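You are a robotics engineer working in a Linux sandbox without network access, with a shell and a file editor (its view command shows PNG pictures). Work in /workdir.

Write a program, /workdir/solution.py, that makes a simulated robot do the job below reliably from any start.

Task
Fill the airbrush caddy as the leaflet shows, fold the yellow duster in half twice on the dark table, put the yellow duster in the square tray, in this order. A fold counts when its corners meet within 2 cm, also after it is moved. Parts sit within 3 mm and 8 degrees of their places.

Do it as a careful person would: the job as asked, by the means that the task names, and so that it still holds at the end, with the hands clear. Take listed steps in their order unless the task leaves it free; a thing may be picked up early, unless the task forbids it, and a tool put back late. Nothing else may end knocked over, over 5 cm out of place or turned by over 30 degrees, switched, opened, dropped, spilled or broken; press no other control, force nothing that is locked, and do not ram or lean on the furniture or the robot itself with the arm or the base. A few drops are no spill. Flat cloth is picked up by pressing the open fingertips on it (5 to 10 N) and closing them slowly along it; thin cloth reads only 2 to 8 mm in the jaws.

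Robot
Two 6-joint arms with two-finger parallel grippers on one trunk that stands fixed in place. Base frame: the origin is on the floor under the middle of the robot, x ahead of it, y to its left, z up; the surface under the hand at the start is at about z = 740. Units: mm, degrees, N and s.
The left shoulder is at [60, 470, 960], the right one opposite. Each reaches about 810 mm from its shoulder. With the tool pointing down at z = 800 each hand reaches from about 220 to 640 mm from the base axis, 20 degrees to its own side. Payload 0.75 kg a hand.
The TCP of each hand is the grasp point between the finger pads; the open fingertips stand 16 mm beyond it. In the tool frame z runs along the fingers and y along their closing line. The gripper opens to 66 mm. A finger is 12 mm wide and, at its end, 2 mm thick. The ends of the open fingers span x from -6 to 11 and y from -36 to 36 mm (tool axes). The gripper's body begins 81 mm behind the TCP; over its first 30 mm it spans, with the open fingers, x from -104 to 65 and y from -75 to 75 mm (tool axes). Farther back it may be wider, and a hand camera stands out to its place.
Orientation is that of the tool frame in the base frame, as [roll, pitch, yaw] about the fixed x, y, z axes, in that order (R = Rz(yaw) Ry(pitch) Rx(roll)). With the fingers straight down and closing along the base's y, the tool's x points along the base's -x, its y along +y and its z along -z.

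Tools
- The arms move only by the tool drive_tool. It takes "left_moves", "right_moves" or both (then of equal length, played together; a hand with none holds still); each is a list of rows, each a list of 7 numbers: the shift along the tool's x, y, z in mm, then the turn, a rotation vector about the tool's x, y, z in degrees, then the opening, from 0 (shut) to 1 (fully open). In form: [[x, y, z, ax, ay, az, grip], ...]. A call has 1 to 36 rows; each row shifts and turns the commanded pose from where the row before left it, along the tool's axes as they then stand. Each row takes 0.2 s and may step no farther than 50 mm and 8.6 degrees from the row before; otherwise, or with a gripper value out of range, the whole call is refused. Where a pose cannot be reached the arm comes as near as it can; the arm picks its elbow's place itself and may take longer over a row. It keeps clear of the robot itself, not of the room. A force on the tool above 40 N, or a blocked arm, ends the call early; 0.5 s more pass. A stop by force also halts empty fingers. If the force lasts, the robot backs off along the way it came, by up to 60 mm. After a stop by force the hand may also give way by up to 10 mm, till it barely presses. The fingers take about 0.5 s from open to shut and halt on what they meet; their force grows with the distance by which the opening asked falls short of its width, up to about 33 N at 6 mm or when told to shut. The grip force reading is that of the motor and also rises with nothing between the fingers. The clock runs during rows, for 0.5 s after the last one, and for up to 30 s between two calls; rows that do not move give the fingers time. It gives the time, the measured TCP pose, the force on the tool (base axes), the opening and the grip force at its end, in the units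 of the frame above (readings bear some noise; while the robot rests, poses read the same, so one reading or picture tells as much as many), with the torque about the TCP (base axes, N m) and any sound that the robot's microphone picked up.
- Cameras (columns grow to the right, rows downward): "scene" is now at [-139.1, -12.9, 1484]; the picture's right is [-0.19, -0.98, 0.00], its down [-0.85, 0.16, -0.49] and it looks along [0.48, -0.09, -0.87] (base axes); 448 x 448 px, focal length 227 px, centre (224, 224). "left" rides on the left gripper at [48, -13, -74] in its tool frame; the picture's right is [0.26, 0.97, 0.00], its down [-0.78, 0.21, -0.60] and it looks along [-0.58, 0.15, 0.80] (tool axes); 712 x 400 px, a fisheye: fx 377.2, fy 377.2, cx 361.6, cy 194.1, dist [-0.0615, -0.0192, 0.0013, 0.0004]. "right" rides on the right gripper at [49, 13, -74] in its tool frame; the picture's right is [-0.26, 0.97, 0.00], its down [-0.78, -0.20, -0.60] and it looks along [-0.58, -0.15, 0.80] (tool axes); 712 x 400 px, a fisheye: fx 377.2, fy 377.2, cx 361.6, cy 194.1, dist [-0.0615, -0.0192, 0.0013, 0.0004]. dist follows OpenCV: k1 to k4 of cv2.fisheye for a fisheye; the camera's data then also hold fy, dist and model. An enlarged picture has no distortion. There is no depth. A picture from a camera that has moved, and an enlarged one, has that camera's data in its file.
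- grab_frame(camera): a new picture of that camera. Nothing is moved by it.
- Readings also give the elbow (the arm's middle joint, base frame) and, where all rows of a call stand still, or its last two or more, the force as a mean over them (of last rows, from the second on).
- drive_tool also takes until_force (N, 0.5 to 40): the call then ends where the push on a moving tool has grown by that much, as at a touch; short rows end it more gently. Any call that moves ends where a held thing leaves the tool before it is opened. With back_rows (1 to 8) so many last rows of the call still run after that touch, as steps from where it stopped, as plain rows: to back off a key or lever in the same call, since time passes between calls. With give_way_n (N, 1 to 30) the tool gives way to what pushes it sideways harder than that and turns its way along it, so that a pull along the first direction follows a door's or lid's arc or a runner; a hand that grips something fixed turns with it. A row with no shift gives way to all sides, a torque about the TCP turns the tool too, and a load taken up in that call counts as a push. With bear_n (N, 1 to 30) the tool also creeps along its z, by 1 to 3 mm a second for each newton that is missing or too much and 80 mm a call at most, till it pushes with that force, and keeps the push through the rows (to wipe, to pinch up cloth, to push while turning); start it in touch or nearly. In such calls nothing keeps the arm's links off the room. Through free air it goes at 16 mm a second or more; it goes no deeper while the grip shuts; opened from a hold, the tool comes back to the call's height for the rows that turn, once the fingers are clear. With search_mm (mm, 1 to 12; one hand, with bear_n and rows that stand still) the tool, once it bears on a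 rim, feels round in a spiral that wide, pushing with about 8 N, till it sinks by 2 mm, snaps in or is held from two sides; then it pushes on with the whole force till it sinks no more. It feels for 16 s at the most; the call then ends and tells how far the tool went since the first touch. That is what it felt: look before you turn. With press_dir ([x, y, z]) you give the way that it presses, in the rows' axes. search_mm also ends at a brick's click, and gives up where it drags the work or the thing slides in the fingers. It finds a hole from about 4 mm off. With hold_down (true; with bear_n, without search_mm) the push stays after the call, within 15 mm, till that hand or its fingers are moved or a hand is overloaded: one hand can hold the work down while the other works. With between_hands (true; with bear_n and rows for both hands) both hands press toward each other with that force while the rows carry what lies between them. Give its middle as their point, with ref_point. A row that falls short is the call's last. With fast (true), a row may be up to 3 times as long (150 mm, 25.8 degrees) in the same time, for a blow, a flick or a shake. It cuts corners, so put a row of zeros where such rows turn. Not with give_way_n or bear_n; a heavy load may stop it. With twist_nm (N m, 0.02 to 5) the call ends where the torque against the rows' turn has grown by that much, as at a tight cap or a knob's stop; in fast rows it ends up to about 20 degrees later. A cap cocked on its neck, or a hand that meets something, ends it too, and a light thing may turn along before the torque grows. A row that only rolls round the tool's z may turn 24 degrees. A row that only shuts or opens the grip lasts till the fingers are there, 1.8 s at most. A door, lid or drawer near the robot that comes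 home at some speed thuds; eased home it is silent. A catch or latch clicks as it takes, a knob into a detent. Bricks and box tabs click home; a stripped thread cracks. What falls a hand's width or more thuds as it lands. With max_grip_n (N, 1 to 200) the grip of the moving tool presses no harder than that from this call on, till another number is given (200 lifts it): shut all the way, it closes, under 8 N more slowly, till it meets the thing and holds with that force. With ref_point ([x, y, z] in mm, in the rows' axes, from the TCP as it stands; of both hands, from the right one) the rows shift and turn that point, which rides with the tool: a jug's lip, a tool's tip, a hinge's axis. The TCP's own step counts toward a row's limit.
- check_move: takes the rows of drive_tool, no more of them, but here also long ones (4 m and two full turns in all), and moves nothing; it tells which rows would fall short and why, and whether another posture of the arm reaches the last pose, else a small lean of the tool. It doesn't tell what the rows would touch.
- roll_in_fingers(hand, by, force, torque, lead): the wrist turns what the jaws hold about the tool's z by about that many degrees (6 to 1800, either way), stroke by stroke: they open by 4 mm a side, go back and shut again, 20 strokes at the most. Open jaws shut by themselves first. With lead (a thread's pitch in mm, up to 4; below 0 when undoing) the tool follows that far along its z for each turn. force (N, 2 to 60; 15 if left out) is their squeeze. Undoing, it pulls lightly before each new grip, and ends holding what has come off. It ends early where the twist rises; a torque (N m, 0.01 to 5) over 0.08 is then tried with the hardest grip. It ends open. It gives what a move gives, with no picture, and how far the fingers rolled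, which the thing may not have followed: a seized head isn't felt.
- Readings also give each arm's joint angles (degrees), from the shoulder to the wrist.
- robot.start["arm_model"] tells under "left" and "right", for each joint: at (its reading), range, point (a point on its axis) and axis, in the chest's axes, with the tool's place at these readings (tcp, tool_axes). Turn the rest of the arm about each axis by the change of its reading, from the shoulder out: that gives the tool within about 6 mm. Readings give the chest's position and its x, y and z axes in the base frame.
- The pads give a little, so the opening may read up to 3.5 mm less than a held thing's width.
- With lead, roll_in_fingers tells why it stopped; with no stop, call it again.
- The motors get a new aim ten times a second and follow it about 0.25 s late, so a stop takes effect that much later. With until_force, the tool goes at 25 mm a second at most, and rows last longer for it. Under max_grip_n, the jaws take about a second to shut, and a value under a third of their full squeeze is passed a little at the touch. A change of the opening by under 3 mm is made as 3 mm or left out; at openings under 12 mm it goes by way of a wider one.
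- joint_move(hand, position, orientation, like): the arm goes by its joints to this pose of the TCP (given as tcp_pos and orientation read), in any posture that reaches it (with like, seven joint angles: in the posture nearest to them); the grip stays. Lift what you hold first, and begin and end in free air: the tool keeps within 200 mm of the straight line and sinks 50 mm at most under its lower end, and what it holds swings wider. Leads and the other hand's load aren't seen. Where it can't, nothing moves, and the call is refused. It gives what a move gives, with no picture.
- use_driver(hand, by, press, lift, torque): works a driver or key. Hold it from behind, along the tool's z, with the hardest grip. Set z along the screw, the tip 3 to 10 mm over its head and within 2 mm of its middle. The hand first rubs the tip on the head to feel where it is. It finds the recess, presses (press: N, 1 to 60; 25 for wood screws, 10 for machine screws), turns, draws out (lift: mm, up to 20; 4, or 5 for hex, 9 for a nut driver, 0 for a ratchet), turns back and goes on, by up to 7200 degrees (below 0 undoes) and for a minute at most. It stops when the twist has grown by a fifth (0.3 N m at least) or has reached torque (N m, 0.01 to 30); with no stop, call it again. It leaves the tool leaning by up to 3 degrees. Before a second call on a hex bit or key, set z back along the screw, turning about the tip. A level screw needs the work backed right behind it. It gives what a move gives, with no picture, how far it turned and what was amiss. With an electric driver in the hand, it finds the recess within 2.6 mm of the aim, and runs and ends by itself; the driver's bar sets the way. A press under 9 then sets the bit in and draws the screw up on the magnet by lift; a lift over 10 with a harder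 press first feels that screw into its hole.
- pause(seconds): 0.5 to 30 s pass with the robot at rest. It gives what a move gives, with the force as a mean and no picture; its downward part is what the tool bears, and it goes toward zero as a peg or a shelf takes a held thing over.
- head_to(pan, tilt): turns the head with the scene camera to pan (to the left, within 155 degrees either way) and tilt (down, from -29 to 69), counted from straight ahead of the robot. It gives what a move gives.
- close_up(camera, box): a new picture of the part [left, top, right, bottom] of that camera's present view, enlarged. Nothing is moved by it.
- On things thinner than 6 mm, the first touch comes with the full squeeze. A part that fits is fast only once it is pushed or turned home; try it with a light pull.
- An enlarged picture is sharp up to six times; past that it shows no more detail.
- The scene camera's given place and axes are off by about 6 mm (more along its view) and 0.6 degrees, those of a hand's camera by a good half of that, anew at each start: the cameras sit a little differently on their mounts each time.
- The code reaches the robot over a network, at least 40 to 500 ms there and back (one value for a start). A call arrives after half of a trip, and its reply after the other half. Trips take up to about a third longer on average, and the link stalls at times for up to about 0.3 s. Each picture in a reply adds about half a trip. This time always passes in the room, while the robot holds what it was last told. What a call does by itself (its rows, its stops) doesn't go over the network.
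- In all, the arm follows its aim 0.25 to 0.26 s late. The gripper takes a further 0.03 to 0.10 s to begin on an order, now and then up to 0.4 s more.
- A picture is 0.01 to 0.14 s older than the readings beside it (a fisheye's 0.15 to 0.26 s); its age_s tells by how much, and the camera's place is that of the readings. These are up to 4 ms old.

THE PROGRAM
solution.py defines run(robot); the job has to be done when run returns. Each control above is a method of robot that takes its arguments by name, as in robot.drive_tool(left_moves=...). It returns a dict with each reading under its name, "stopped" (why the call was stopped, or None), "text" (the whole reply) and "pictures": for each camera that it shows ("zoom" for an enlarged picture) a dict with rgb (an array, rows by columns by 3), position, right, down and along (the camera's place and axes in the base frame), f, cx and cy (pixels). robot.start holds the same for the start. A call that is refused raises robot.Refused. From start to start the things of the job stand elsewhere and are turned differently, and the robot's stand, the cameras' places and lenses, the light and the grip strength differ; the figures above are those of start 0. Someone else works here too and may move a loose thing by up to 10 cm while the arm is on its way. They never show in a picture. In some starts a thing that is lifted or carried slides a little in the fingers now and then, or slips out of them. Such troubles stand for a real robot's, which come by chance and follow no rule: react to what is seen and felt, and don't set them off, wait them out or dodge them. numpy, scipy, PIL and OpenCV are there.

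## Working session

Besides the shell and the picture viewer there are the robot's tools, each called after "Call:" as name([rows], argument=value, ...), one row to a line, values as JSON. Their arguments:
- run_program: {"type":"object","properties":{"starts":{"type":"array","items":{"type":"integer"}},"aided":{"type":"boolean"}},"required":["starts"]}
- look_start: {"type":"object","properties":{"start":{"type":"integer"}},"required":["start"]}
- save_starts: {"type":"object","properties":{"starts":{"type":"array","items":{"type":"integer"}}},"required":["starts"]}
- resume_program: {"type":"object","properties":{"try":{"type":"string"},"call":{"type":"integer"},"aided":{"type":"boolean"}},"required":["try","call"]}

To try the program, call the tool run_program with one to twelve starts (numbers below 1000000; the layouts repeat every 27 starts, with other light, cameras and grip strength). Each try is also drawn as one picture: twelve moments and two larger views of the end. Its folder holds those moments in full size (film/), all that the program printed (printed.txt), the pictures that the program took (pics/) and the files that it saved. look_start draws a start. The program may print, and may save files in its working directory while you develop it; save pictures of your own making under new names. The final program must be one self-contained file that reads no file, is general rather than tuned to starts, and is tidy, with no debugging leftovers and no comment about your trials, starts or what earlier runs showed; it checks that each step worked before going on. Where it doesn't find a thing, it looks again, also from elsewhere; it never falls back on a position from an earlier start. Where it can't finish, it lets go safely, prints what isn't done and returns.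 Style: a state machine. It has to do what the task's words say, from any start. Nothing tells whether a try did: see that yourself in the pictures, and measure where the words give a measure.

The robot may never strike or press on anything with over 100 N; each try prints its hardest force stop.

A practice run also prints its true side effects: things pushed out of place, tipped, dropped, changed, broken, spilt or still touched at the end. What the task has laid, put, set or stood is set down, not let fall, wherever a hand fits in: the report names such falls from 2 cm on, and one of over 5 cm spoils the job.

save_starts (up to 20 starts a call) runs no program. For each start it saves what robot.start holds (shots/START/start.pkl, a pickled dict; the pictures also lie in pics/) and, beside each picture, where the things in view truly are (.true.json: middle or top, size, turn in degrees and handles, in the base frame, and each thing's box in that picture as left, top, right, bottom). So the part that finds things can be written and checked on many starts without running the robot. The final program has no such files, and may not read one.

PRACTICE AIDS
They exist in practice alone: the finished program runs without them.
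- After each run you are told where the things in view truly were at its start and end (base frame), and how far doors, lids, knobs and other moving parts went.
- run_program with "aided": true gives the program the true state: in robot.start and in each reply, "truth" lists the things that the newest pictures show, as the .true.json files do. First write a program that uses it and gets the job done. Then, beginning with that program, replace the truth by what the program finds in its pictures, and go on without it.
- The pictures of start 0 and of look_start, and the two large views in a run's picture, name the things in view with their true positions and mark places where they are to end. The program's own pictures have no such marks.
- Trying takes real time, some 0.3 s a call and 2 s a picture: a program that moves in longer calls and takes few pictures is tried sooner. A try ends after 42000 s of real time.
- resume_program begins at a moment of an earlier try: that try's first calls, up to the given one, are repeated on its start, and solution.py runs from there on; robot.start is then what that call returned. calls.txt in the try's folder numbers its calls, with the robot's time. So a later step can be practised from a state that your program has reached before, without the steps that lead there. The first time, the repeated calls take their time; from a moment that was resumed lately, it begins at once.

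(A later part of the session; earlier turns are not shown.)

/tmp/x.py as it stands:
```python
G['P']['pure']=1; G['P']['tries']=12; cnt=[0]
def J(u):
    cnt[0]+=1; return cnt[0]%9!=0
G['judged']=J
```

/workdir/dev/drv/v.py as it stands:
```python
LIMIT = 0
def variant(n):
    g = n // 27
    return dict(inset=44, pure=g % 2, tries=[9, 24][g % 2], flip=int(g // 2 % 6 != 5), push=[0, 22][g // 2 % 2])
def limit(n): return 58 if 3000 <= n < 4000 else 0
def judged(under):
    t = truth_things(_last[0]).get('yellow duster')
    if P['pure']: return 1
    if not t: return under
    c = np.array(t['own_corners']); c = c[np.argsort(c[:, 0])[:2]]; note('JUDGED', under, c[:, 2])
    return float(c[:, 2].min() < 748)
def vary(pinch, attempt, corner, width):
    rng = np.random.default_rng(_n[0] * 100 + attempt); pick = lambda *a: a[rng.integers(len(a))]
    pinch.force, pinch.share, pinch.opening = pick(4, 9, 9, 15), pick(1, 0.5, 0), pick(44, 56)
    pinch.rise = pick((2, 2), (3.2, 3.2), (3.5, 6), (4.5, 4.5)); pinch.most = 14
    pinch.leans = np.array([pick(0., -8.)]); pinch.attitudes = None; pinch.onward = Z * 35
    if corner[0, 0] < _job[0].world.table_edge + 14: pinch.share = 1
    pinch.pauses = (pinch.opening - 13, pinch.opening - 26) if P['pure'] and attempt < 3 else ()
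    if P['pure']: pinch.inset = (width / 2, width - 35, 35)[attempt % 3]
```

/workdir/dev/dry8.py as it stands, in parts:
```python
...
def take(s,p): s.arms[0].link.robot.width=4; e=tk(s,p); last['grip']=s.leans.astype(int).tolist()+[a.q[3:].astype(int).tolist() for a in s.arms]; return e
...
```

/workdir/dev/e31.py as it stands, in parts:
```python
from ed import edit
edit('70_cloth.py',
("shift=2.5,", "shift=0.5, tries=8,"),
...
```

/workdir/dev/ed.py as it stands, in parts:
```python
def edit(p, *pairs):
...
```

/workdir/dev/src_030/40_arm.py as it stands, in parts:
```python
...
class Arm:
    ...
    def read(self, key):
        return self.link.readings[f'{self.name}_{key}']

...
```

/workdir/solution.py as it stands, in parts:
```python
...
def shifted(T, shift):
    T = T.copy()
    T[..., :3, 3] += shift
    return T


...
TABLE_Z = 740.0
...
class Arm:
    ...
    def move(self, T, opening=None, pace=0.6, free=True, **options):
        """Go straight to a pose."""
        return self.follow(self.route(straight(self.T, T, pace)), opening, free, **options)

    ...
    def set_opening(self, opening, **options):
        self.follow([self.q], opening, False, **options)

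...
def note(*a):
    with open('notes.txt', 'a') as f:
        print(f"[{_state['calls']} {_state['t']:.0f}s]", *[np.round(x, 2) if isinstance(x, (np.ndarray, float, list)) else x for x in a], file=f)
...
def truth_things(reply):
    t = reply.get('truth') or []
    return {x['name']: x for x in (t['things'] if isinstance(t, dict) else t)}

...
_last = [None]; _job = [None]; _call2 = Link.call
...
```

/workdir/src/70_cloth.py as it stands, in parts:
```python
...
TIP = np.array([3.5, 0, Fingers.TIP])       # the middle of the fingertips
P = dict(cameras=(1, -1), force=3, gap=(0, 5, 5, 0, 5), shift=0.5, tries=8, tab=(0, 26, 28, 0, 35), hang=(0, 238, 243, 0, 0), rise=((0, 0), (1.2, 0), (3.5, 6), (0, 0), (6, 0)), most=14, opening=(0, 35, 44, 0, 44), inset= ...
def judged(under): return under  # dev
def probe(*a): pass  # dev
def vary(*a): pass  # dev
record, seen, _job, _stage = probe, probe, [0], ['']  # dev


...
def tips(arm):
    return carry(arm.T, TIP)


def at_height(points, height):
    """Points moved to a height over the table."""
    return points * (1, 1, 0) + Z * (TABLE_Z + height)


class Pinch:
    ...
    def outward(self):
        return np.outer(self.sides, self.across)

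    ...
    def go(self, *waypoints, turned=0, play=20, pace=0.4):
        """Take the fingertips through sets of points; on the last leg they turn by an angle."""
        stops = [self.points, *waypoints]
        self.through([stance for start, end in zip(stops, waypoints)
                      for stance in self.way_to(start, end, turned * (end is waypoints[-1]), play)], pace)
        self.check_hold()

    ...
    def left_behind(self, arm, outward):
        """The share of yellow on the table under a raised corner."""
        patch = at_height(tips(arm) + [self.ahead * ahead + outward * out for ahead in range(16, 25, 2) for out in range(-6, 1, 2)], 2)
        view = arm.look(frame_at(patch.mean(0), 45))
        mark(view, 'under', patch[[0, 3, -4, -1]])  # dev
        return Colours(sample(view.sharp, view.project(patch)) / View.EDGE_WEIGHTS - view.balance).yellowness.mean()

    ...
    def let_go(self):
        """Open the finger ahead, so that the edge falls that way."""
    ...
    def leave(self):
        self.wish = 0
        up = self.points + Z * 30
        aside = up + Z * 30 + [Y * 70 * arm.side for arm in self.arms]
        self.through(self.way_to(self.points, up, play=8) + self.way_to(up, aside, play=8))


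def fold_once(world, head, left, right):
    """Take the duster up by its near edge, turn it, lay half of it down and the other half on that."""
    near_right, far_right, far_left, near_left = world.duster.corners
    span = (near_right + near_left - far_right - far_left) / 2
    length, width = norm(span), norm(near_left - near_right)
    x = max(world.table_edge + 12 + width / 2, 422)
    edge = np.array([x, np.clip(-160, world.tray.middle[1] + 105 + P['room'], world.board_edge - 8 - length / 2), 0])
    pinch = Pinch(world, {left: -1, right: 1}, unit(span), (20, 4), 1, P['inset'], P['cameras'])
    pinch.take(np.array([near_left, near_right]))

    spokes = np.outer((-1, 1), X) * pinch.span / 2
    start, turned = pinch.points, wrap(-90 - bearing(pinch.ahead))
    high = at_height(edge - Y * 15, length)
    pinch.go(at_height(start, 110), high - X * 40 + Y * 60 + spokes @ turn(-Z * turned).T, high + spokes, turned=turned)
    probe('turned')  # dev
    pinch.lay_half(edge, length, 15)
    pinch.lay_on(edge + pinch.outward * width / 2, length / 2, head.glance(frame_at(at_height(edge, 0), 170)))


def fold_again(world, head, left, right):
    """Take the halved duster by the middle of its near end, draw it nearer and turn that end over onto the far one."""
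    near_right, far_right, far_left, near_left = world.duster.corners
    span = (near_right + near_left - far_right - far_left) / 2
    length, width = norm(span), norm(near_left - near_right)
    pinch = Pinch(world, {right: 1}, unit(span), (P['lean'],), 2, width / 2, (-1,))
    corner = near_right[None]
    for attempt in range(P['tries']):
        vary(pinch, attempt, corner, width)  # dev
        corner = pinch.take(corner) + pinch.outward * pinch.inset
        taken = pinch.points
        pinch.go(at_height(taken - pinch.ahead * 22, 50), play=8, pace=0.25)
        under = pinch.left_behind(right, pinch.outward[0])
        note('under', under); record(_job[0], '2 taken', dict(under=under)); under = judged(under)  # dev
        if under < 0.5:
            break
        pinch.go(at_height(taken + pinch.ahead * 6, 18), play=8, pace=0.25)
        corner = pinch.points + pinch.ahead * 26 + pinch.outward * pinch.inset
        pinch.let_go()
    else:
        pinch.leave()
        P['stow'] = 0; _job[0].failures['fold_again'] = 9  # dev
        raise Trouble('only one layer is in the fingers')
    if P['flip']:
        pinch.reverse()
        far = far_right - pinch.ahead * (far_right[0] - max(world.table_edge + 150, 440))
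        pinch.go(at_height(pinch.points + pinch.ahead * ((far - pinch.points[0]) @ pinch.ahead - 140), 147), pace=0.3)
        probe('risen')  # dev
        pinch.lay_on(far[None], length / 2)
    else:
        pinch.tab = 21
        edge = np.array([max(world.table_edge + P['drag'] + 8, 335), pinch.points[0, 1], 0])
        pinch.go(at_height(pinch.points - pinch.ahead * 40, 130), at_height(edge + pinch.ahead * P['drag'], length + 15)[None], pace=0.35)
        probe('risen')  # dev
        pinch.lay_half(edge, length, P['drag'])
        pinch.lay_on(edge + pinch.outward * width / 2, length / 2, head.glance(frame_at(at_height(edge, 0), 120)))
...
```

```bash
cd /workdir; cat src/80_job.py; cat src/40_arm.py
```

```text
# ----------------------------------------------------------------- the job

class Job:
    """The state machine. Each state is a method that gives the next state."""
    PARTS = ['airbrush', *KIT]
    WORK_AREA = [np.array([500, y, BOARD_Z]) for y in (130, -250, 480)]

    def __init__(self, robot):
        self.link = Link(robot)
        self.head, self.arms = Head(self.link), [Arm(self.link, name) for name in ('left', 'right')]
        self.world = self.planner = self.view = None
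        self.placed, self.failures, self.undone = [], Counter(), []

    def run(self, state):
        while state is not None:
            save_job(self, state.__name__)  # dev
            try:
                state = state()
            except Trouble as trouble:
                note('TROUBLE', state.__name__, trouble)  # dev
                state = self.after(trouble, state)
        if self.undone:
            print('Not done:', '; '.join(dict.fromkeys(self.undone)))

    @property
    def waiting(self):
        """The parts that still have to go in, in the leaflet's order."""
        return [name for name in self.PARTS if name not in self.placed and self.failures[name] < 7]

    def after(self, trouble, state):
        """Count a failure and choose the state that recovers from it."""
        if state == self.fill and self.waiting:
            self.failures[self.waiting[0]] += 1
            return self.free_hands
        self.failures[state.__name__] += 1
        if self.failures[state.__name__] < 5:
            return self.free_hands if self.waiting else self.free_duster
        self.undone.append(str(trouble))
        return None if state == self.finish else self.finish

    def alone(self, arm):
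        """Get one arm ready to work, with the other out of its way."""
        for other in self.arms:
            if other is not arm:
                park(self.world, other)
        if not arm.calibrated:
            calibrate(self.world, arm)
            if arm.side < 0 and self.world.duster is not None:
                calibrate_over_duster(self.world, arm)
        return arm

    def look_over(self, target):
        """A view of the scene camera with both hands out of it."""
        for arm in self.arms:
            park(self.world, arm)
        view = self.head.survey(target)
        balance(view, self.head.tones)
        return view

    def locate_caddy(self):
        for target in self.WORK_AREA:
            view = self.look_over(target)
            try:
                if self.world is not None and self.head.confirms(view, self.world):
                    return view
                caddy = self.head.level(view, find_caddy(view))
            except Trouble:
                continue
            if self.world is None:
                self.world = World(caddy)
                self.planner = Planner(self.world, self.arms)
            self.world.set_caddy(caddy)
            for name in self.placed:
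                self.world.parts[name] = self.world.parts[name].at(self.world.place(name))
            reference = board_tones(view, self.world)
            self.head.tones = view.balance = self.head.tones if reference is None else reference
            return view
        raise Trouble('the caddy is not found')

    def survey(self):
        """Find the caddy, the duster and every part that is not yet in its place."""
        view = self.locate_caddy()
        world = self.world
        try:
            world.duster = Cloth(view)
        except Trouble:
            world.duster = None
        loose = [name for name in self.PARTS if name not in self.placed]
        world.parts = {name: world.parts[name] for name in self.placed}
        for name in loose:
            part = Thing(name, shape_of(name), world.place(name))
            if self.failures[name] and merit_of(view, part, world.others() + [world.caddy]) > 0.85:
                world.parts[name] = part
        world.parts.update(Finder(view, world).find([name for name in loose if name not in world.parts]))
        return self.seek if self.missing() else self.fill

    def missing(self):
        """The parts that are not found, or only faintly after a faint match has proved wrong."""
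        parts, misled = self.world.parts, [name for name, _ in self.world.disproved]
        return [name for name in self.waiting if name not in parts or (name in misled and parts[name].merit < 0.85)]

    def seek(self):
        """Look for missing parts to both sides, then from above with a hand camera."""
        world, missing = self.world, self.missing()
        spots = carry(world.caddy.T, [(x, y, 0) for y in (0, -190, 190, -380) for x in (-190, -20)])
        for index, target in enumerate(self.WORK_AREA[1:] + list(spots)):
            if index < 2:
                view = self.look_over(target)
            else:
                arm = self.alone(self.arms[int(target[1] < -100)])
                hover(world, arm, target, 300)
                view = arm.look(frame_at(target, 130))
            for name, part in Finder(view, world).find(missing).items():
                if name not in world.parts or part.merit > world.parts[name].merit:
                    world.parts[name] = part
            missing = [name for name in missing if name not in world.parts or world.parts[name].merit < 0.8]
            if not missing:
                break
        return self.fill

    def fill(self):
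        """Take the next part one move nearer to its place."""
        if not self.waiting:
            return self.review
        name, world = self.waiting[0], self.world
        if name not in world.parts:
            raise Trouble(f'the {name} is not found')
        if not world.parts[name].plain or self.failures[name] >= 2:
            examine(world, self.alone(self.arms[int(world.parts[name].middle[1] < -120)]), name)
        move = self.planner.next_move(world.parts[name], self.failures[name])
        note('PLAN', name, move.arm.name, move.final, move.cost, move.width, move.pick[:3, 2], move.goal[:3, 3], move.arm.calibration.joints(move.pick), move.arm.calibration.joints(move.place))  # dev
        self.alone(move.arm)
        Handler(world, move).run()
        self.failures[name] += 0.5
        return self.recheck

    def tick_off(self, name):
        self.world.parts[name] = Thing(name, shape_of(name), self.world.place(name))
        self.placed.append(name)

    def recheck(self):
        """Tick the next part off if it was last seen in its place, or near it and a closer look shows it there."""
        for name in self.waiting[:1]:
            part = self.world.parts.get(name)
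            note('RESULT', name, part and np.array(self.world.error(part)), part and part.plain)  # dev
            if part is not None and self.world.error(part)[0] < 6:
                if (part.plain and self.world.fits(part)) or is_seated(self.world, self.alone(self.arms[0]), name):
                    self.tick_off(name)
        return self.fill

    def free_hands(self):
        """Put down what a hand still holds and draw it back."""
        for arm in self.arms:
            if arm.held is not None and arm.opening > 5:
                name = arm.held.name
                arm.move(clear_above(self.world, arm, arm.T, load_cloud(arm), least=5), pace=0.3, free=False)
                Handler(self.world, self.planner.rid(arm, self.failures[name] < 2.5 and not self.failures['free_hands'])).put()
            arm.held = None
            if not arm.parked and self.world is not None:
                withdraw(self.world, arm)
        self.failures['free_hands'] = 0
        if self.world is not None:
            self.recheck()
        return self.survey

    def review(self):
        """See that every part is still in its place, and give those that were left out a second round."""
        view, world = self.locate_caddy(), self.world
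        self.failures['review'] += 1
        if self.failures['review'] > 2:
            return self.see_duster
        for name in list(self.placed):
            merit = merit_of(view, world.parts[name], world.others(name) + [world.caddy])
            note('review', name, merit, np.array(world.parts[name].why))  # dev
            if merit < 0.72 and not is_seated(world, self.alone(self.arms[0]), name):
                self.placed.remove(name)
        for name in set(self.PARTS) - set(self.placed):
            self.failures[name] = min(self.failures[name], 3)
        return self.survey if self.waiting else self.see_duster

    def see_duster(self):
        """Find the duster and the tray, and tell by its outline what is to be done with it next."""
        world = self.world
        for shift in ((-130, -414, 0), (-130, -250, 0), (-100, -600, 0)):
            view = self.look_over(at_height(world.caddy.T[:3, 3] + shift, 0))
            try:
                world.duster = duster = Cloth(view)
                if world.tray is None or norm(duster.middle - world.tray.middle) > 90:
                    world.tray = find_tray(view)
            except Trouble:
                continue
            seen(self, view)  # dev
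            if duster.whole:
                break
        else:
            raise Trouble('the duster and the tray are not seen')
        if norm(duster.middle - world.tray.middle) < 45:
            return self.finish
        return {0: self.fold_once, 1: self.fold_again, 2: self.stow}.get(duster.folds, self.spread)

    def fold_once(self):
        for arm in self.arms[::-1]:
            if not arm.knows_duster:
                calibrate_over_duster(self.world, self.alone(arm))
        fold_once(self.world, self.head, *self.arms)
        return self.see_duster

    def fold_again(self):
        fold_again(self.world, self.head, *self.arms)
        return self.see_duster

    def stow(self):
        self.failures['stow'] += 1
        stow(self.world, *self.arms)
        return self.see_duster if self.failures['stow'] < 5 else self.finish

    def spread(self):
        self.undone.append('the duster is rumpled')
        return self.finish

    def free_duster(self):
        """Lower the duster where a hand still holds it, let go and draw back."""
        for arm in self.arms:
            if not arm.parked:
                if 0.4 < arm.opening < 15 and tips(arm)[2] > TABLE_Z + 30:
                    arm.move(shifted(arm.T, Z * (TABLE_Z + 26 - tips(arm)[2])), pace=0.3, free=False)
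        for arm in self.arms:
            if not arm.parked:
                arm.set_opening(44)
                withdraw(self.world, arm)
        return self.see_duster

    def finish(self):
        self.undone += [f'the {name} is not in the caddy' for name in self.PARTS if name not in self.placed]
        for arm in self.arms:
            if arm.held is None:
                park(self.world, arm)
        return None


def run(robot):
    job = Job(robot)
    job.run(job.survey)


# -------------------------------------------------------------------- arms

class Trouble(Exception):
    """A step did not work as planned."""


class Link:
    """The robot's controls and its newest readings."""

    def __init__(self, robot):
        self.robot, self.readings = robot, robot.start

    def call(self, control, **arguments):
        try:
            reply = getattr(self.robot, control)(**arguments)
        except self.robot.Refused as refusal:
            raise Trouble(f'{control} was refused: {refusal}') from refusal
        if 'left_tcp_pos' in reply:
            self.readings = reply
        return reply


def hinge(axis, degrees):
    """Rotations about one base axis, for any array of angles."""
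    cross = np.cross(np.eye(3), axis)
    radians = np.asarray(degrees)[..., None, None] * RAD
    return np.eye(3) + np.sin(radians) * cross + (1 - np.cos(radians)) * cross @ cross


class Chain:
    """An arm's kinematics as its motors read them. Works on stacks of poses and of joint angles."""
    UPPER_ARM, FOREARM, HAND = np.array([59.55, 0, 300]), 300.0, 199.74

    def __init__(self, side):
        self.side, self.shoulder = side, np.array([60, 470 * side, 960.0])

    def forward(self, q):
        q = np.moveaxis(q, -1, 0)
        upper = hinge(Z, -self.side * q[0]) @ hinge(Y, q[1])
        fore = upper @ hinge(Y, q[2])
        tool = fore @ hinge(Z, -self.side * q[3]) @ hinge(Y, q[4]) @ hinge(Z, -self.side * q[5])
        T = np.tile(np.eye(4), q.shape[1:] + (1, 1))
        T[..., :3, :3] = tool
        T[..., :3, 3] = self.shoulder + upper @ self.UPPER_ARM + fore[..., 2] * self.FOREARM + tool[..., 2] * self.HAND
        return T

    def joints(self, T):
        """Joint angles with the elbow up; the elbow is straight where the pose is out of reach."""
        x, y, z = np.moveaxis(T[..., :3, 3] - T[..., :3, 2] * self.HAND - self.shoulder, -1, 0)
        upper, crook = norm(self.UPPER_ARM), np.arctan2(self.UPPER_ARM[0], self.UPPER_ARM[2])
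        cosine = (x * x + y * y + z * z - upper ** 2 - self.FOREARM ** 2) / (2 * upper * self.FOREARM)
        bend = np.arccos(np.clip(cosine, -1, 1))
        lift = np.arctan2(np.hypot(x, y), z) - np.arctan2(self.FOREARM * np.sin(bend), upper + self.FOREARM * np.cos(bend))
        swivel = np.arctan2(y, x)
        wrist = hinge(Y, -(lift + bend) / RAD) @ hinge(Z, -swivel / RAD) @ T[..., :3, :3]
        return np.stack([-self.side * swivel, lift - crook, bend + crook,
                         -self.side * np.arctan2(wrist[..., 1, 2], wrist[..., 0, 2]),
                         np.arccos(np.clip(wrist[..., 2, 2], -1, 1)),
                         -self.side * np.arctan2(wrist[..., 2, 1], -wrist[..., 2, 0])], -1) / RAD


class Calibration:
    """A Kalman filter for how the true hand and its camera lie off the readings."""
    OFFSET, SAG, BASE, MOUNT, LOCAL = slice(0, 6), slice(6, 12), slice(12, 18), slice(18, 24), slice(24, 30)
    LOCAL_DOUBT = spread(1.5, 0.3)

    def __init__(self, chain, mount):
        self.chain, self.mount, self.state = chain, mount, np.zeros(30)
        self.doubt = block_diag(np.eye(6) * 2.0 ** 2, np.eye(6) * 0.6 ** 2, spread([7, 7, 3], [0.25, 0.25, 0.7]),
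                                spread([2.2, 2.2, 5.5], 0.35, mount[:3, :3]), self.LOCAL_DOUBT)

    def bend(self, q, state):
        """What the true joint angles have over the read ones: offsets, and sag under the arm's weight."""
        _, upper, elbow, roll, pitch, _ = np.moveaxis(q * RAD, -1, 0)
        fore = upper + elbow
        loads = [0 * fore, 0.6 * (np.sin(upper + 0.2) + np.sin(fore)), np.sin(fore),
                 np.sin(fore) * np.sin(roll) * np.sin(pitch),
                 np.cos(fore) * np.sin(pitch) + np.sin(fore) * np.cos(roll) * np.cos(pitch), 0 * fore]
        return state[self.OFFSET] + state[self.SAG] * np.stack(loads, -1)

    def base(self, state):
        shoulder = pose(position=self.chain.shoulder)
        return twisted(shoulder, state[self.BASE]) @ inverse(shoulder)

    def tool(self, q, state=None):
        state = self.state if state is None else state
        return twisted(self.base(state) @ self.chain.forward(q + self.bend(q, state)), state[self.LOCAL])
< truncated lines 335-342 >
...e) @ twisted(self.mount, state[self.MOUNT])

    def sensitivity(self, apparent):
        """How the state changes `apparent(state)`, a pose."""
        now = apparent(self.state)
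        return np.array([twist_between(now, apparent(self.state + 0.01 * e)) / 0.01 for e in np.eye(30)]).T

    def learn(self, H, doubt, twist, information):
        """Take in that a thing, expected with covariance `doubt`, was seen off by `twist`."""
        weight = np.linalg.inv(doubt)
        gain = self.doubt @ H.T @ weight
        self.state = self.state - gain @ twist
        self.doubt = self.doubt - gain @ (doubt - np.linalg.inv(weight + information)) @ gain.T

    def wander(self, travel):
        """The error that the joint model leaves changes as the arm moves."""
        keep = np.ones(30)
        keep[self.LOCAL] = np.exp(-travel / 400 - 0.002)
        self.state, self.doubt = self.state * keep, self.doubt * np.outer(keep, keep)
        self.doubt[self.LOCAL, self.LOCAL] += self.LOCAL_DOUBT * (1 - keep[-1] ** 2)


def eased(count):
    t = np.arange(1, count + 1) / count
    return t * t * (3 - 2 * t)


def row_count(A, B, pace):
    """How many rows an eased move takes at a share of the top speed."""
    twist = twist_between(A, B)
    return int(np.ceil(1 + 1.5 * max(norm(twist[:3]) / 45, norm(twist[3:]) / 8) / pace))


def straight(A, B, pace=0.6, count=None):
    twist = twist_between(A, B)
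    return np.array([twisted(A, twist * t) for t in eased(count or row_count(A, B, pace))])


class Arm:
    """One arm. Poses are true tool poses in the world; routes are lists of read joint angles."""
    LOWEST = np.array([-150, -90, 19, -160, 8, -172])
    HIGHEST = np.array([150, 68.5, 165, 160, 122, 172])
    STIFFNESS = 1.4     # N m per degree
    WIDEST, LEAST_STEP = 66.0, 0.025

    def __init__(self, link, name):
        self.link, self.name, self.side = link, name, 1 if name == 'left' else -1
        self.chain = Chain(self.side)
        self.lens = link.robot.start['pictures'][name]
        self.calibration = Calibration(self.chain, inverse(self.read_pose()) @ camera_pose(self.lens))
        self.calibrated, self.knows_duster, self.last_look = False, False, self.q
        # Friction: what each joint reads over its command after moving down (row 0) or up (row 1).
        self.lag = np.array([[0.3, 1.8, 1.1, 0.25, 0.15, 0.35], [-0.3, 0.2, 0.1, -0.25, -0.15, -0.35]])
        self.aim, self.aim_known = self.chain.forward(self.q - self.lag.mean(0)), False
        self.grip, self.held, self.parked = 1.0, None, False
        self.tones = np.float32([5.25, -0.04, 0])

    def read(self, key):
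        return self.link.readings[f'{self.name}_{key}']

    def read_pose(self):
        return pose(Rotation.from_euler('xyz', self.read('orientation'), degrees=True).as_matrix(), self.read('tcp_pos'))

    @property
    def q(self):
        coarse = np.delete(np.array(self.read('joint angles'), float), 2)
        fine = self.chain.joints(self.read_pose())
        return fine if abs(fine - coarse).max() < 2 else coarse

    @property
    def T(self):
        return self.calibration.tool(self.q)

    def uncertainty(self, T):
        """The standard deviation of the tool's place at a pose, in mm."""
        q = self.calibration.joints(T)
        H = self.calibration.sensitivity(lambda state: self.calibration.tool(q, state))[:3]
        return np.sqrt(np.linalg.eigvalsh(H @ self.calibration.doubt @ H.T)[-1])

    @property
    def opening(self):
        return self.read('opening')

    def margin(self, q):
        """Degrees to the nearest limit of each joint."""
        return np.minimum(q - self.LOWEST, self.HIGHEST - q)

    def route(self, poses):
        q = self.calibration.joints(poses)
        if self.margin(q).min() < -1.4 or abs(np.diff(np.vstack([self.q, q]), axis=0)).max() > 60:
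            raise Trouble('a pose is out of reach')
        return q

    def aims(self, route, relax):
        """Commanded poses that lead the joints along a route in spite of their friction.
        With `relax`, joints that have no way to go are commanded so that they stay well stuck."""
        lag, before, out = self.q - self.chain.joints(self.aim), self.q, []
        if relax:
            lag[2:] = self.lag.mean(0)[2:]
        for q in route:
            moving = abs(q - before) > self.LEAST_STEP
            lag = np.where(moving, self.lag[(q > before) * 1, np.arange(6)], lag)
            before = np.where(moving, q, before)
            out.append(self.chain.forward(before - lag))
        return out

    def learn_lag(self, before, route):
        """Update the friction estimate from where a free move ended."""
        lag = self.q - self.chain.joints(self.aim)
        steps = np.diff(np.vstack([before, route]), axis=0)
        for joint, asked in enumerate(steps.T):
            tail = np.cumsum(asked[::-1])
            if abs(tail).max() > self.LEAST_STEP:
                up = int(tail[np.argmax(abs(tail) > self.LEAST_STEP)] > 0)
                change = lag[joint] - self.lag[up, joint]
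                self.lag[up, joint] += 0.6 * change
                self.lag[1 - up, joint] += 0.3 * change * (len(route) > 8)
        middle, half = self.lag.mean(0), np.maximum((self.lag[0] - self.lag[1]) / 2, 0.02)
        self.lag = middle + np.outer((1, -1), half)

    def follow(self, route, opening=None, free=True, **options):
        return drive({self: route}, opening, free, **options)

    def move(self, T, opening=None, pace=0.6, free=True, **options):
        """Go straight to a pose."""
        return self.follow(self.route(straight(self.T, T, pace)), opening, free, **options)

    def miss(self, T, point):
        """How far a point of the tool is from where the pose T would put it."""
        return carry(T, point) - carry(self.T, point)

    def settle(self, T, point=(0, 0, 10), within=0.6, tries=3):
        """Correct the pose until a point of the tool is in its place."""
        if norm(twist_between(self.T, T)[3:]) > 1.5:
            self.move(T, pace=0.3)
        settle({self: carry(T, point)}, point, within, tries)

    def levers(self, q, point):
        """How a point of the tool moves for a degree of each joint."""
        places = [carry(self.calibration.tool(q + step), point) for step in np.vstack([np.zeros(6), np.eye(6) / 10])]
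        return 10 * (places[1:] - places[0]).T

    def nudge(self, point, goal):
        """A short route that takes a point of the tool to a goal; the wrist, which sticks, is left alone."""
        J = self.levers(self.q, point)[:, :3]
        step = np.r_[np.linalg.solve(J.T @ J + 0.3 * np.eye(3), J.T @ (goal - carry(self.T, point))), 0, 0, 0]
        return self.q + step * np.array([[0.5], [1]])

    def shoulder_step(self, point, goal):
        """The step of the two shoulder joints, which alone move smoothly, that takes a point of the tool to the height
        and bearing of a goal; and by how much it then falls short of the goal."""
        step, outward = np.zeros(6), unit((goal - self.chain.shoulder) * (1, 1, 0))
        for _ in range(2):
            *turns, short = np.linalg.solve(np.c_[self.levers(self.q + step, point)[:, :2], outward],
                                            goal - carry(self.calibration.tool(self.q + step), point))
            step[:2] += turns
        return step, short

    def line_up(self, point, goal, height):
        """Hold a point of the tool at a height over a goal, so that the shoulder's lift alone lowers it onto that."""
        for _ in range(7):
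            (step, short), J = self.shoulder_step(point, goal), self.levers(self.q, point)
            note('  line', short, step[0] * norm(J[:, 0]), carry(self.T, point)[2] - goal[2], self.q - self.chain.joints(self.aim))  # dev
            if abs(short) < 0.55 and abs(step[0]) * norm(J[:, 0]) < 0.4:
                return
            fixes = np.array([np.linalg.solve(J[:, [0, 1, joint]], goal - carry(self.T, point) - J @ step) for joint in (2, 3, 4)])
            joint = 2 + np.argmin(abs(fixes[:, 2]) * (3, 1.3, 1))
            away = np.zeros(6)
            if abs(short) >= 0.55:
                step[[0, 1, joint]] += np.clip(fixes[joint - 2], -3, 3)
                # A joint that sticks ends where it should only at the end of a brisk move.
                away[joint] = 1.3 * np.sign(J[2, joint])
            step[1] += height / J[2, 1]
            step[1] *= abs(step[1] * J[2, 1]) > 2
            self.follow(self.q + step + np.outer((1, 1, 0) if away.any() else (0,), away), relax=True)

    def jump(self, q):
        """Go by joint_move, which also tells the commanded pose anew."""
        aim = self.chain.forward(q - self.lag.mean(0))
        reply = self.link.call('joint_move', hand=self.name, position=aim[:3, 3].tolist(),
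                               orientation=Rotation.from_matrix(aim[:3, :3]).as_euler('xyz', degrees=True).tolist(),
                               like=np.insert(q, 2, 0).tolist())
        self.aim, self.aim_known = aim, not reply['stopped']

    def spring(self, force, T):
        """How far the soft joints must be asked beyond a pose to push with a force on what the tool touches there."""
        return force @ self.levers(self.calibration.joints(T), np.zeros(3)) / RAD / 1000 / self.STIFFNESS

    def check_hold(self, width):
        if self.opening < width - 6:
            name, self.held = self.held.name, None
            raise Trouble(f'the {name} has slipped from the fingers')

    def set_opening(self, opening, **options):
        self.follow([self.q], opening, False, **options)

    def look(self, points):
        """An enlarged picture of the hand camera that holds the points."""
        self.calibration.wander(abs(self.q - self.last_look) @ (8, 8, 6, 4, 4, 2))
        self.last_look = self.q
        T, lens = self.calibration.camera(self.q), self.lens
        local = carry(inverse(T), points)
        off_axis = np.minimum(np.arctan2(norm(local[:, :2]), local[:, 2]), 1.0)
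        radius = off_axis * (1 + np.polyval([*lens['dist'][::-1], 0], off_axis ** 2))
        uv = unit(local[:, :2]) * radius[:, None] * lens['f'] + (lens['cx'], lens['cy'])
        size = np.array(lens['rgb'].shape[1::-1])
        half = np.minimum(np.clip(np.ptp(uv, axis=0).max() / 2 + 6, 65, 260), size / 2)
        centre = np.clip((uv.min(0) + uv.max(0)) / 2, half, size - half)
        box = np.r_[centre - half, centre + half].astype(int).tolist()
        picture = self.link.call('close_up', camera=self.name, box=box)['pictures']['zoom']
        view = View(picture['rgb'], picture['f'], (picture['cx'], picture['cy']), T,
                    Thing('fingers', Fingers(self.opening), self.T))
        balance(view, self.tones)
        return view

    def observe(self, view, thing, others=(), least=0.5):
        """Find a thing near its expected pose, and learn about the arm from it. Gives the thing as seen, or None."""
        calibration, q = self.calibration, self.q
        seen_from_camera = inverse(view.T) @ thing.T
        H = calibration.sensitivity(lambda state: calibration.camera(q, state) @ seen_from_camera)
        doubt = H @ calibration.doubt @ H.T + thing.doubt
        found = search(thing, view, doubt, others)
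        if found.found < least or found.count < 20:
            return None
        if surprise(thing.T, found.T, doubt) < 45:
            calibration.learn(H, doubt, twist_between(thing.T, found.T), found.information / 4)
        correction = calibration.camera(q) @ inverse(view.T)
        view.T, view.hand = calibration.camera(q), view.hand.at(self.T)
        seen = thing.at(correction @ found.T)
        seen.doubt = np.linalg.inv(np.linalg.inv(thing.doubt) + found.information / 20) + spread(0.7, 0.7)
        return seen

    def find_fingertips(self):
        """Learn where the hand camera sits from the fingertips in its picture."""
        calibration, tips = self.calibration, Thing('fingertips', Fingertips(self.opening), np.eye(4))
        view = self.look(carry(self.T, [(x, y, 16) for x in (-25, 20) for y in (-55, 55)]))
        view.T, view.hand = twisted(calibration.mount, calibration.state[calibration.MOUNT]), None
        H = calibration.sensitivity(lambda state: twisted(calibration.mount, state[calibration.MOUNT]) @ inverse(view.T))
        doubt = H @ calibration.doubt @ H.T + spread(0.15, 0.2)
        found = search(tips, view, doubt)
        if found.found > 0.6:
            calibration.learn(H, doubt, twist_between(tips.T, found.T), found.information / 4)
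        return found.found > 0.6


def drive(routes, opening=None, free=True, expect_stop=False, relax=False, **options):
    """Play routes of equal length for one or both arms. `opening` is one width or one for each row."""
    arms = list(routes)
    link, before = arms[0].link, [arm.q for arm in arms]
    aims = [arm.aims(routes[arm], relax) for arm in arms]
    rows = [[] for _ in arms]
    for index, goals in enumerate(zip(*aims)):
        twists = [twist_between(arm.aim, goal) for arm, goal in zip(arms, goals)]
        pieces = int(max(max(norm(twist[:3]) / 49, norm(twist[3:]) / 8.5) for twist in twists)) + 1
        for arm, twist, moves in zip(arms, twists, rows):
            if opening is not None:
                arm.grip = float(np.clip(np.broadcast_to(opening, len(aims[0]))[index] / arm.WIDEST, 0, 1))
            for _ in range(pieces):
                moves.append([*(twist[:3] @ arm.aim[:3, :3] / pieces), *(twist[3:] @ arm.aim[:3, :3] / pieces), arm.grip])
                arm.aim = twisted(arm.aim, twist / pieces)
    for arm, moves in zip(arms, rows):
        moves.append([0, 0, 0, 0, 0, 0, arm.grip])
        arm.parked = False
    calls = np.array_split(np.array(rows), (len(rows[0]) + 35) // 36, axis=1)
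    for call in calls:
        try:
            reply = link.call('drive_tool', **options, **{f'{arm.name}_moves': moves.tolist() for arm, moves in zip(arms, call)})
            short = max(map(float, re.findall(r'short by ([\d.]+) mm', reply['text'])), default=0)
            stopped = reply['stopped'] or (short > 4 and 'a pose was not reached')
        except Trouble as refusal:
            stopped = str(refusal)
        if stopped:
            for arm in arms:
                arm.aim, arm.aim_known = arm.chain.forward(arm.q - arm.lag.mean(0)), False
            if expect_stop:
                return stopped
            raise Trouble(f'the move was stopped: {stopped}')
    if free:
        for arm, q in zip(arms, before):
            arm.learn_lag(q, routes[arm])
    return None


def settle(goals, point, within, tries, weights=(1, 1, 0.5)):
    """Correct one or both arms until a point of each tool is at its goal."""
    for _ in range(tries):
        routes = {arm: arm.nudge(point, goal) for arm, goal in goals.items()
                  if norm((goal - carry(arm.T, point)) * weights) >= within}
        if routes:
            drive(routes)
```

```bash
cd /workdir; cat dev/an14.py dev/an9.py dev/an10.py
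```

```text
from an9 import *
num=lambda l:[float(x) for x in re.findall(r'-?\d+\.?\d*(?:e-?\d+)?',l.split('] ',1)[1])]
for d in runs(sys.argv[1]):
    R=recs(d); L=open(d+'/notes.txt').read().split('\n')
    i0=next((i for i,l in enumerate(L) if 'WALL half' in l),None)
    if i0 is None: continue
    pr=[num(l) for l in L[i0:] if ' press ' in l]; cl=[num(l) for l in L[i0:] if ' closed ' in l]
    B=[r for r in R if r['tag']=='2 before']; H=[r for r in R if r['tag']=='2 held']; T=[b for a,b in zip(R,R[1:]) if b['tag']=='2 taken' and a['tag']!='2 taken']
    for p,c,b,h,t in zip(pr,cl,B,H,T):
        p=p[-6:]; c=c[-8:]; e=b['extra']['edges'][-1]
        print(d[-4:], 'OK ' if t['c'][1,2]>746 else '-- ', 'c2-c1',v(b['c'][2]-b['c'][1]),'edge-c1',v((e-b['c'][1])[:2]),'press',p[2],p[5],'closed',c[0],c[2],c[3],c[5],'jaw',c[6],c[7],'held c1',v(h['c'][1]-b['c'][1]),'c2',v(h['c'][2]-b['c'][2]),'c0',v(h['c'][0]-b['c'][0]),t['jaws'][1])
import pickle,glob,sys,re,numpy as np
np.set_printoptions(linewidth=200,suppress=True,precision=0)
def recs(d):
    out=[]
    try:
        with open(d+'/et.pkl','rb') as f:
            while 1: out.append(pickle.load(f))
    except (EOFError,FileNotFoundError): pass
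    return out
def runs(r): return sorted(glob.glob(f'/workdir/runs/{r}_start*'),key=lambda s:int(s.split('start')[1]))
def v(a): return '('+','.join(f'{x:.0f}' for x in a)+')'
if __name__=='__main__':
  for d in runs(sys.argv[1]):
    R=recs(d); P=R[0]['P']; print('==',d.split('start')[1],*[f'{k}={P[k]}' for k in sys.argv[3].split(',')]); L=open(d+'/notes.txt').read().split('\n')
    print('   ',[l.split('] ',1)[1][:70] for l in L if 'TROUBLE' in l or 'STOPPED' in l and 'held' not in l or 'not seen' in l or 'CRASH' in l])
    for r in R:
        c=r['c']
        if c is None or not re.match(sys.argv[2],r['tag']): continue
        if r['tag'][0] in '1h': print('  ',r['tag'].ljust(9),'near',v(c[2]-c[1]),'far',v(c[3]-c[0]),' c2-tip',v(c[2]-r['tips'][0]),v(c[3]-r['tips'][1]),np.round(r['jaws'],1).tolist())
        else: print('  ',r['tag'].ljust(9),v(c[0]),*[v(c[k]-c[0]) for k in(3,2,1)],'ALL',round(np.linalg.norm(c[:,None]-c,axis=-1).max()),np.round(r['jaws'],1).tolist())
from an9 import *
for d in runs(sys.argv[1]):
    R=recs(d)
    if not R: print(d,'none'); continue
    P=R[0]['P']; L=open(d+'/notes.txt').read().split('\n')
    print('==',d.split('start')[1],*[f'{k}={P[k]}' for k in sys.argv[3].split(',') if k],[l.split('] ',1)[1][8:60] for l in L if 'TROUBLE' in l or 'CRASH' in l])
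    for r in R:
        c=r['c']
        if c is None or not re.match(sys.argv[2],r['tag']): continue
        if r['tag'][0] in '1h': print('  ',r['tag'].ljust(11),'bot y',v(c[[1,0],1]),'near',v(c[2]-c[1]),'far',v(c[3]-c[0]),'tipz',v(r['tips'][:,2]-740),np.round(r['jaws'],1).tolist() if max(r['jaws'])<20 else '')
        else: print('  ',r['tag'].ljust(11),v(c[0]),*[v(c[k]-c[0]) for k in(3,2,1)],'ALL',round(np.linalg.norm(c[:,None]-c,axis=-1).max()),np.round(r['jaws'],1).tolist() if min(r['jaws'])<20 else '')
```

```bash
cd /workdir/dev; cat > /tmp/e.py <<'EOF'
from ed import edit
edit('70_cloth.py',
(("        corner = pinch.take(corner) + pinch.outward * pinch.inset\n","    else:\n        pinch.leave()"),
'''        try:
            corner = pinch.take(corner) + pinch.outward * pinch.inset
            taken = pinch.points
            pinch.go(at_height(taken - pinch.ahead * 22, 50), play=8, pace=0.25)
            under = pinch.left_behind(right, pinch.outward[0])
            note('under', under); record(_job[0], '2 taken', dict(under=under)); under = judged(under)  # dev
            if under < 0.5:
                break
            pinch.go(at_height(taken + pinch.ahead * 6, 18), play=8, pace=0.25)
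            corner = pinch.points + pinch.ahead * 26 + pinch.outward * pinch.inset
            pinch.let_go()
        except Trouble as trouble:
            note('SKIP', trouble)  # dev
            if right.opening < 15:
                right.move(shifted(right.T, Z * (TABLE_Z + 20 - tips(right)[2])), pace=0.3, free=False)
                right.set_opening(44)
                right.move(shifted(right.T, Z * 20), pace=0.3)
            corner = rehome(corner)  # dev
'''))
edit('70_cloth.py',("def vary(*a): pass  # dev\n","def vary(*a): pass  # dev\ndef rehome(c): return c  # dev\n"))
EOF
python /tmp/e.py; cat >> drv/v.py <<'EOF'
def rehome(corner):
    t = truth_things(_last[0]).get('yellow duster')
    if not t: return corner
    c = np.array(t['own_corners']) + getattr(_job[0], 'offset', 0); c = c[np.argsort(c[:, 0])[:2]].mean(0)
    return at_height(c, 1)[None]
EOF
python build.py util c11 v; grep -n "def reverse" -A3 ../solution.py | head; sed -n '/^def fold_again/,/^def stow/p' ../src/70_cloth.py; timeout 560 python dry8.py "$(cat /tmp/x.py)" 0,5,8,10,18; grep -c SKIP notes.txt
```

```text
2925 lines
2194:    def reverse(self):
2195-        """Call the opposite direction ahead."""
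2196-        self.ahead, self.attitudes, self.sides, self.leans, self.flipped = -self.ahead, -self.attitudes, -self.sides, -self.leans, True
2197-
def fold_again(world, head, left, right):
    """Take the halved duster by the middle of its near end, draw it nearer and turn that end over onto the far one."""
    near_right, far_right, far_left, near_left = world.duster.corners
    span = (near_right + near_left - far_right - far_left) / 2
    length, width = norm(span), norm(near_left - near_right)
    pinch = Pinch(world, {right: 1}, unit(span), (P['lean'],), 2, width / 2, (-1,))
    corner = near_right[None]
    for attempt in range(P['tries']):
        vary(pinch, attempt, corner, width)  # dev
        corner = pinch.take(corner) + pinch.outward * pinch.inset
        taken = pinch.points
        pinch.go(at_height(taken - pinch.ahead * 22, 50), play=8, pace=0.25)
        under = pinch.left_behind(right, pinch.outward[0])
        note('under', under); record(_job[0], '2 taken', dict(under=under)); under = judged(under)  # dev
        if under < 0.5:
            break
        pinch.go(at_height(taken + pinch.ahead * 6, 18), play=8, pace=0.25)
        corner = pinch.points + pinch.ahead * 26 + pinch.outward * pinch.inset
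        pinch.let_go()
    else:
        pinch.leave()
        P['stow'] = 0; _job[0].failures['fold_again'] = 9  # dev
        raise Trouble('only one layer is in the fingers')
    if P['flip']:
        pinch.reverse()
        far = far_right - pinch.ahead * (far_right[0] - max(world.table_edge + 150, 440))
        pinch.go(at_height(pinch.points + pinch.ahead * ((far - pinch.points[0]) @ pinch.ahead - 140), 147), pace=0.3)
        probe('risen')  # dev
        pinch.lay_on(far[None], length / 2)
    else:
        pinch.tab = 21
        edge = np.array([max(world.table_edge + P['drag'] + 8, 335), pinch.points[0, 1], 0])
        pinch.go(at_height(pinch.points - pinch.ahead * 40, 130), at_height(edge + pinch.ahead * P['drag'], length + 15)[None], pace=0.35)
        probe('risen')  # dev
        pinch.lay_half(edge, length, P['drag'])
        pinch.lay_on(edge + pinch.outward * width / 2, length / 2, head.glance(frame_at(at_height(edge, 0), 120)))


def stow(world, left, right):
FAIL the hands do not reach the duster fold_again2452 take20 take2296 footing2270 stance2221
0 (422, -174) [20,0,[11,46,-35],[-2,32,132]][24,-20,4,0] v[-19,180,162] | FAIL the hands do not reach the duster fold_again2452 take20 take2296 footing2270 stance2221 | [0,[-24,30,169]][0,0] v[232,274,174,230] | [0,[-9,45,152]][0,0] vNone 267 8
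FAIL the hands do not reach the duster fold_again2454 go2249 way_to2242 stance2221
5 (522, -24) [20,4,[21,40,-63],[-4,60,140]][28,-24,16,4] v[-20,176,160] | FAIL the hands do not reach the duster fold_again2454 go2249 way_to2242 stance2221 | [0,[-15,45,154]][0,0] v[229,273] | [0,[-7,51,144]][0,0] vNone 207 7
FAIL the hands do not reach the duster fold_again2454 go2249 way_to2242 stance2221
8 (522, 26) [16,4,[17,40,-64],[-4,67,143]][24,-12,20,8] v[-23,176,182] | FAIL the hands do not reach the duster fold_again2454 go2249 way_to2242 stance2221 | [0,[-15,45,151]][0,0] v[232,273,177,232] | [0,[-7,58,147]][0,0] vNone 256 6
10 (522, -124) [20,4,[14,51,-48],[-5,49,132]][28,-28,12,4] v[-21,176,160] | [-8,[-8,34,144]][12,16] v[244,104,182] | [0,[-7,50,144]][0,0] vNone 222 5
18 (422, 27) [16,4,[19,28,-58],[-4,57,153]][20,-4,8,4] v[-22,176,155] | [-8,[8,20,121]][8,20] v[244,292,182,232,276,182,232,273,179,-167,125] | [0,[-8,52,154]][0,0] vNone 407 11Traceback (most recent call last):
  File "/tmp/e.py", line 1, in <module>
    from ed import edit
ModuleNotFoundError: No module named 'ed'
grep: notes.txt: No such file or directory
```

```bash
cd /workdir/dev; PYTHONPATH=. python /tmp/e.py; python - <<'EOF'
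from ed import edit
edit('70_cloth.py',("x = max(world.table_edge + 12 + width / 2, 422)","x = max(world.table_edge + 12 + width / 2, P['x'])"),("P = dict(cameras","P = dict(x=422, cameras"))
s=open('drv/v.py').read()
s=s.replace("dict(inset=44, pure=g % 2,","dict(inset=44, x=[422, 470][g % 2], pure=g % 2,")
s=s.replace("if corner[0, 0] < _job[0].world.table_edge + 14: pinch.share = 1","if corner[0, 0] - (1 - pinch.share) * 30 < max(_job[0].world.table_edge - 5, 275): pinch.share = 1")
open('drv/v.py','w').write(s)
EOF
python build.py util c11 v; sed -n '/^def fold_again/,/if P/p' ../src/70_cloth.py; timeout 560 python dry8.py "$(cat /tmp/x.py); " 0,5,8,10,18 2>&1 | cut -c1-300; grep -c SKIP /tmp/*/notes.txt notes.txt 2>/dev/null
```

```text
2934 lines
def fold_again(world, head, left, right):
    """Take the halved duster by the middle of its near end, draw it nearer and turn that end over onto the far one."""
    near_right, far_right, far_left, near_left = world.duster.corners
    span = (near_right + near_left - far_right - far_left) / 2
    length, width = norm(span), norm(near_left - near_right)
    pinch = Pinch(world, {right: 1}, unit(span), (P['lean'],), 2, width / 2, (-1,))
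    corner = near_right[None]
    for attempt in range(P['tries']):
        vary(pinch, attempt, corner, width)  # dev
        try:
            corner = pinch.take(corner) + pinch.outward * pinch.inset
            taken = pinch.points
            pinch.go(at_height(taken - pinch.ahead * 22, 50), play=8, pace=0.25)
            under = pinch.left_behind(right, pinch.outward[0])
            note('under', under); record(_job[0], '2 taken', dict(under=under)); under = judged(under)  # dev
            if under < 0.5:
                break
            pinch.go(at_height(taken + pinch.ahead * 6, 18), play=8, pace=0.25)
            corner = pinch.points + pinch.ahead * 26 + pinch.outward * pinch.inset
            pinch.let_go()
        except Trouble as trouble:
            note('SKIP', trouble)  # dev
            if right.opening < 15:
                right.move(shifted(right.T, Z * (TABLE_Z + 20 - tips(right)[2])), pace=0.3, free=False)
                right.set_opening(44)
                right.move(shifted(right.T, Z * 20), pace=0.3)
            corner = rehome(corner)  # dev
    else:
        pinch.leave()
        P['stow'] = 0; _job[0].failures['fold_again'] = 9  # dev
        raise Trouble('only one layer is in the fingers')
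    if P['flip']:
FAIL only one layer is in the fingers fold_again2474
0 (422, -174) [20,0,[11,46,-35],[-2,32,132]][24,-20,4,0] v[-19,180,162] | FAIL only one layer is in the fingers fold_again2474 | [0,[-14,57,163]][0,0] v[232,274,174,230,173,232,173,232] | [0,[-9,45,152]][0,0] vNone 365 10
5 (522, -24) [20,4,[21,40,-63],[-4,60,140]][28,-24,16,4] v[-20,176,160] | [0,[-16,43,155]][4,8] v[229,61,156] | [0,[-7,51,144]][0,0] vNone 218 7
8 (522, 26) [16,4,[17,40,-64],[-4,67,143]][24,-12,20,8] v[-23,176,182] | [0,[-23,26,155]][8,8] v[232,273,177,232,291,179,232,293,174,-172,103] | [0,[-7,58,147]][0,0] vNone 409 10
10 (522, -124) [20,4,[14,51,-48],[-5,49,132]][28,-28,12,4] v[-21,176,160] | [0,[-18,39,162]][8,12] v[244,294,182,232,273,182,241,293,178,232,38,163] | [0,[-7,50,144]][0,0] vNone 432 11
18 (422, 27) [16,4,[19,28,-58],[-4,57,153]][20,-4,8,4] v[-22,176,155] | [-8,[8,20,121]][8,20] v[244,292,182,232,276,182,232,273,179,-167,125] | [0,[-8,52,154]][0,0] vNone 407 12
/tmp/fake/notes.txt:0
```

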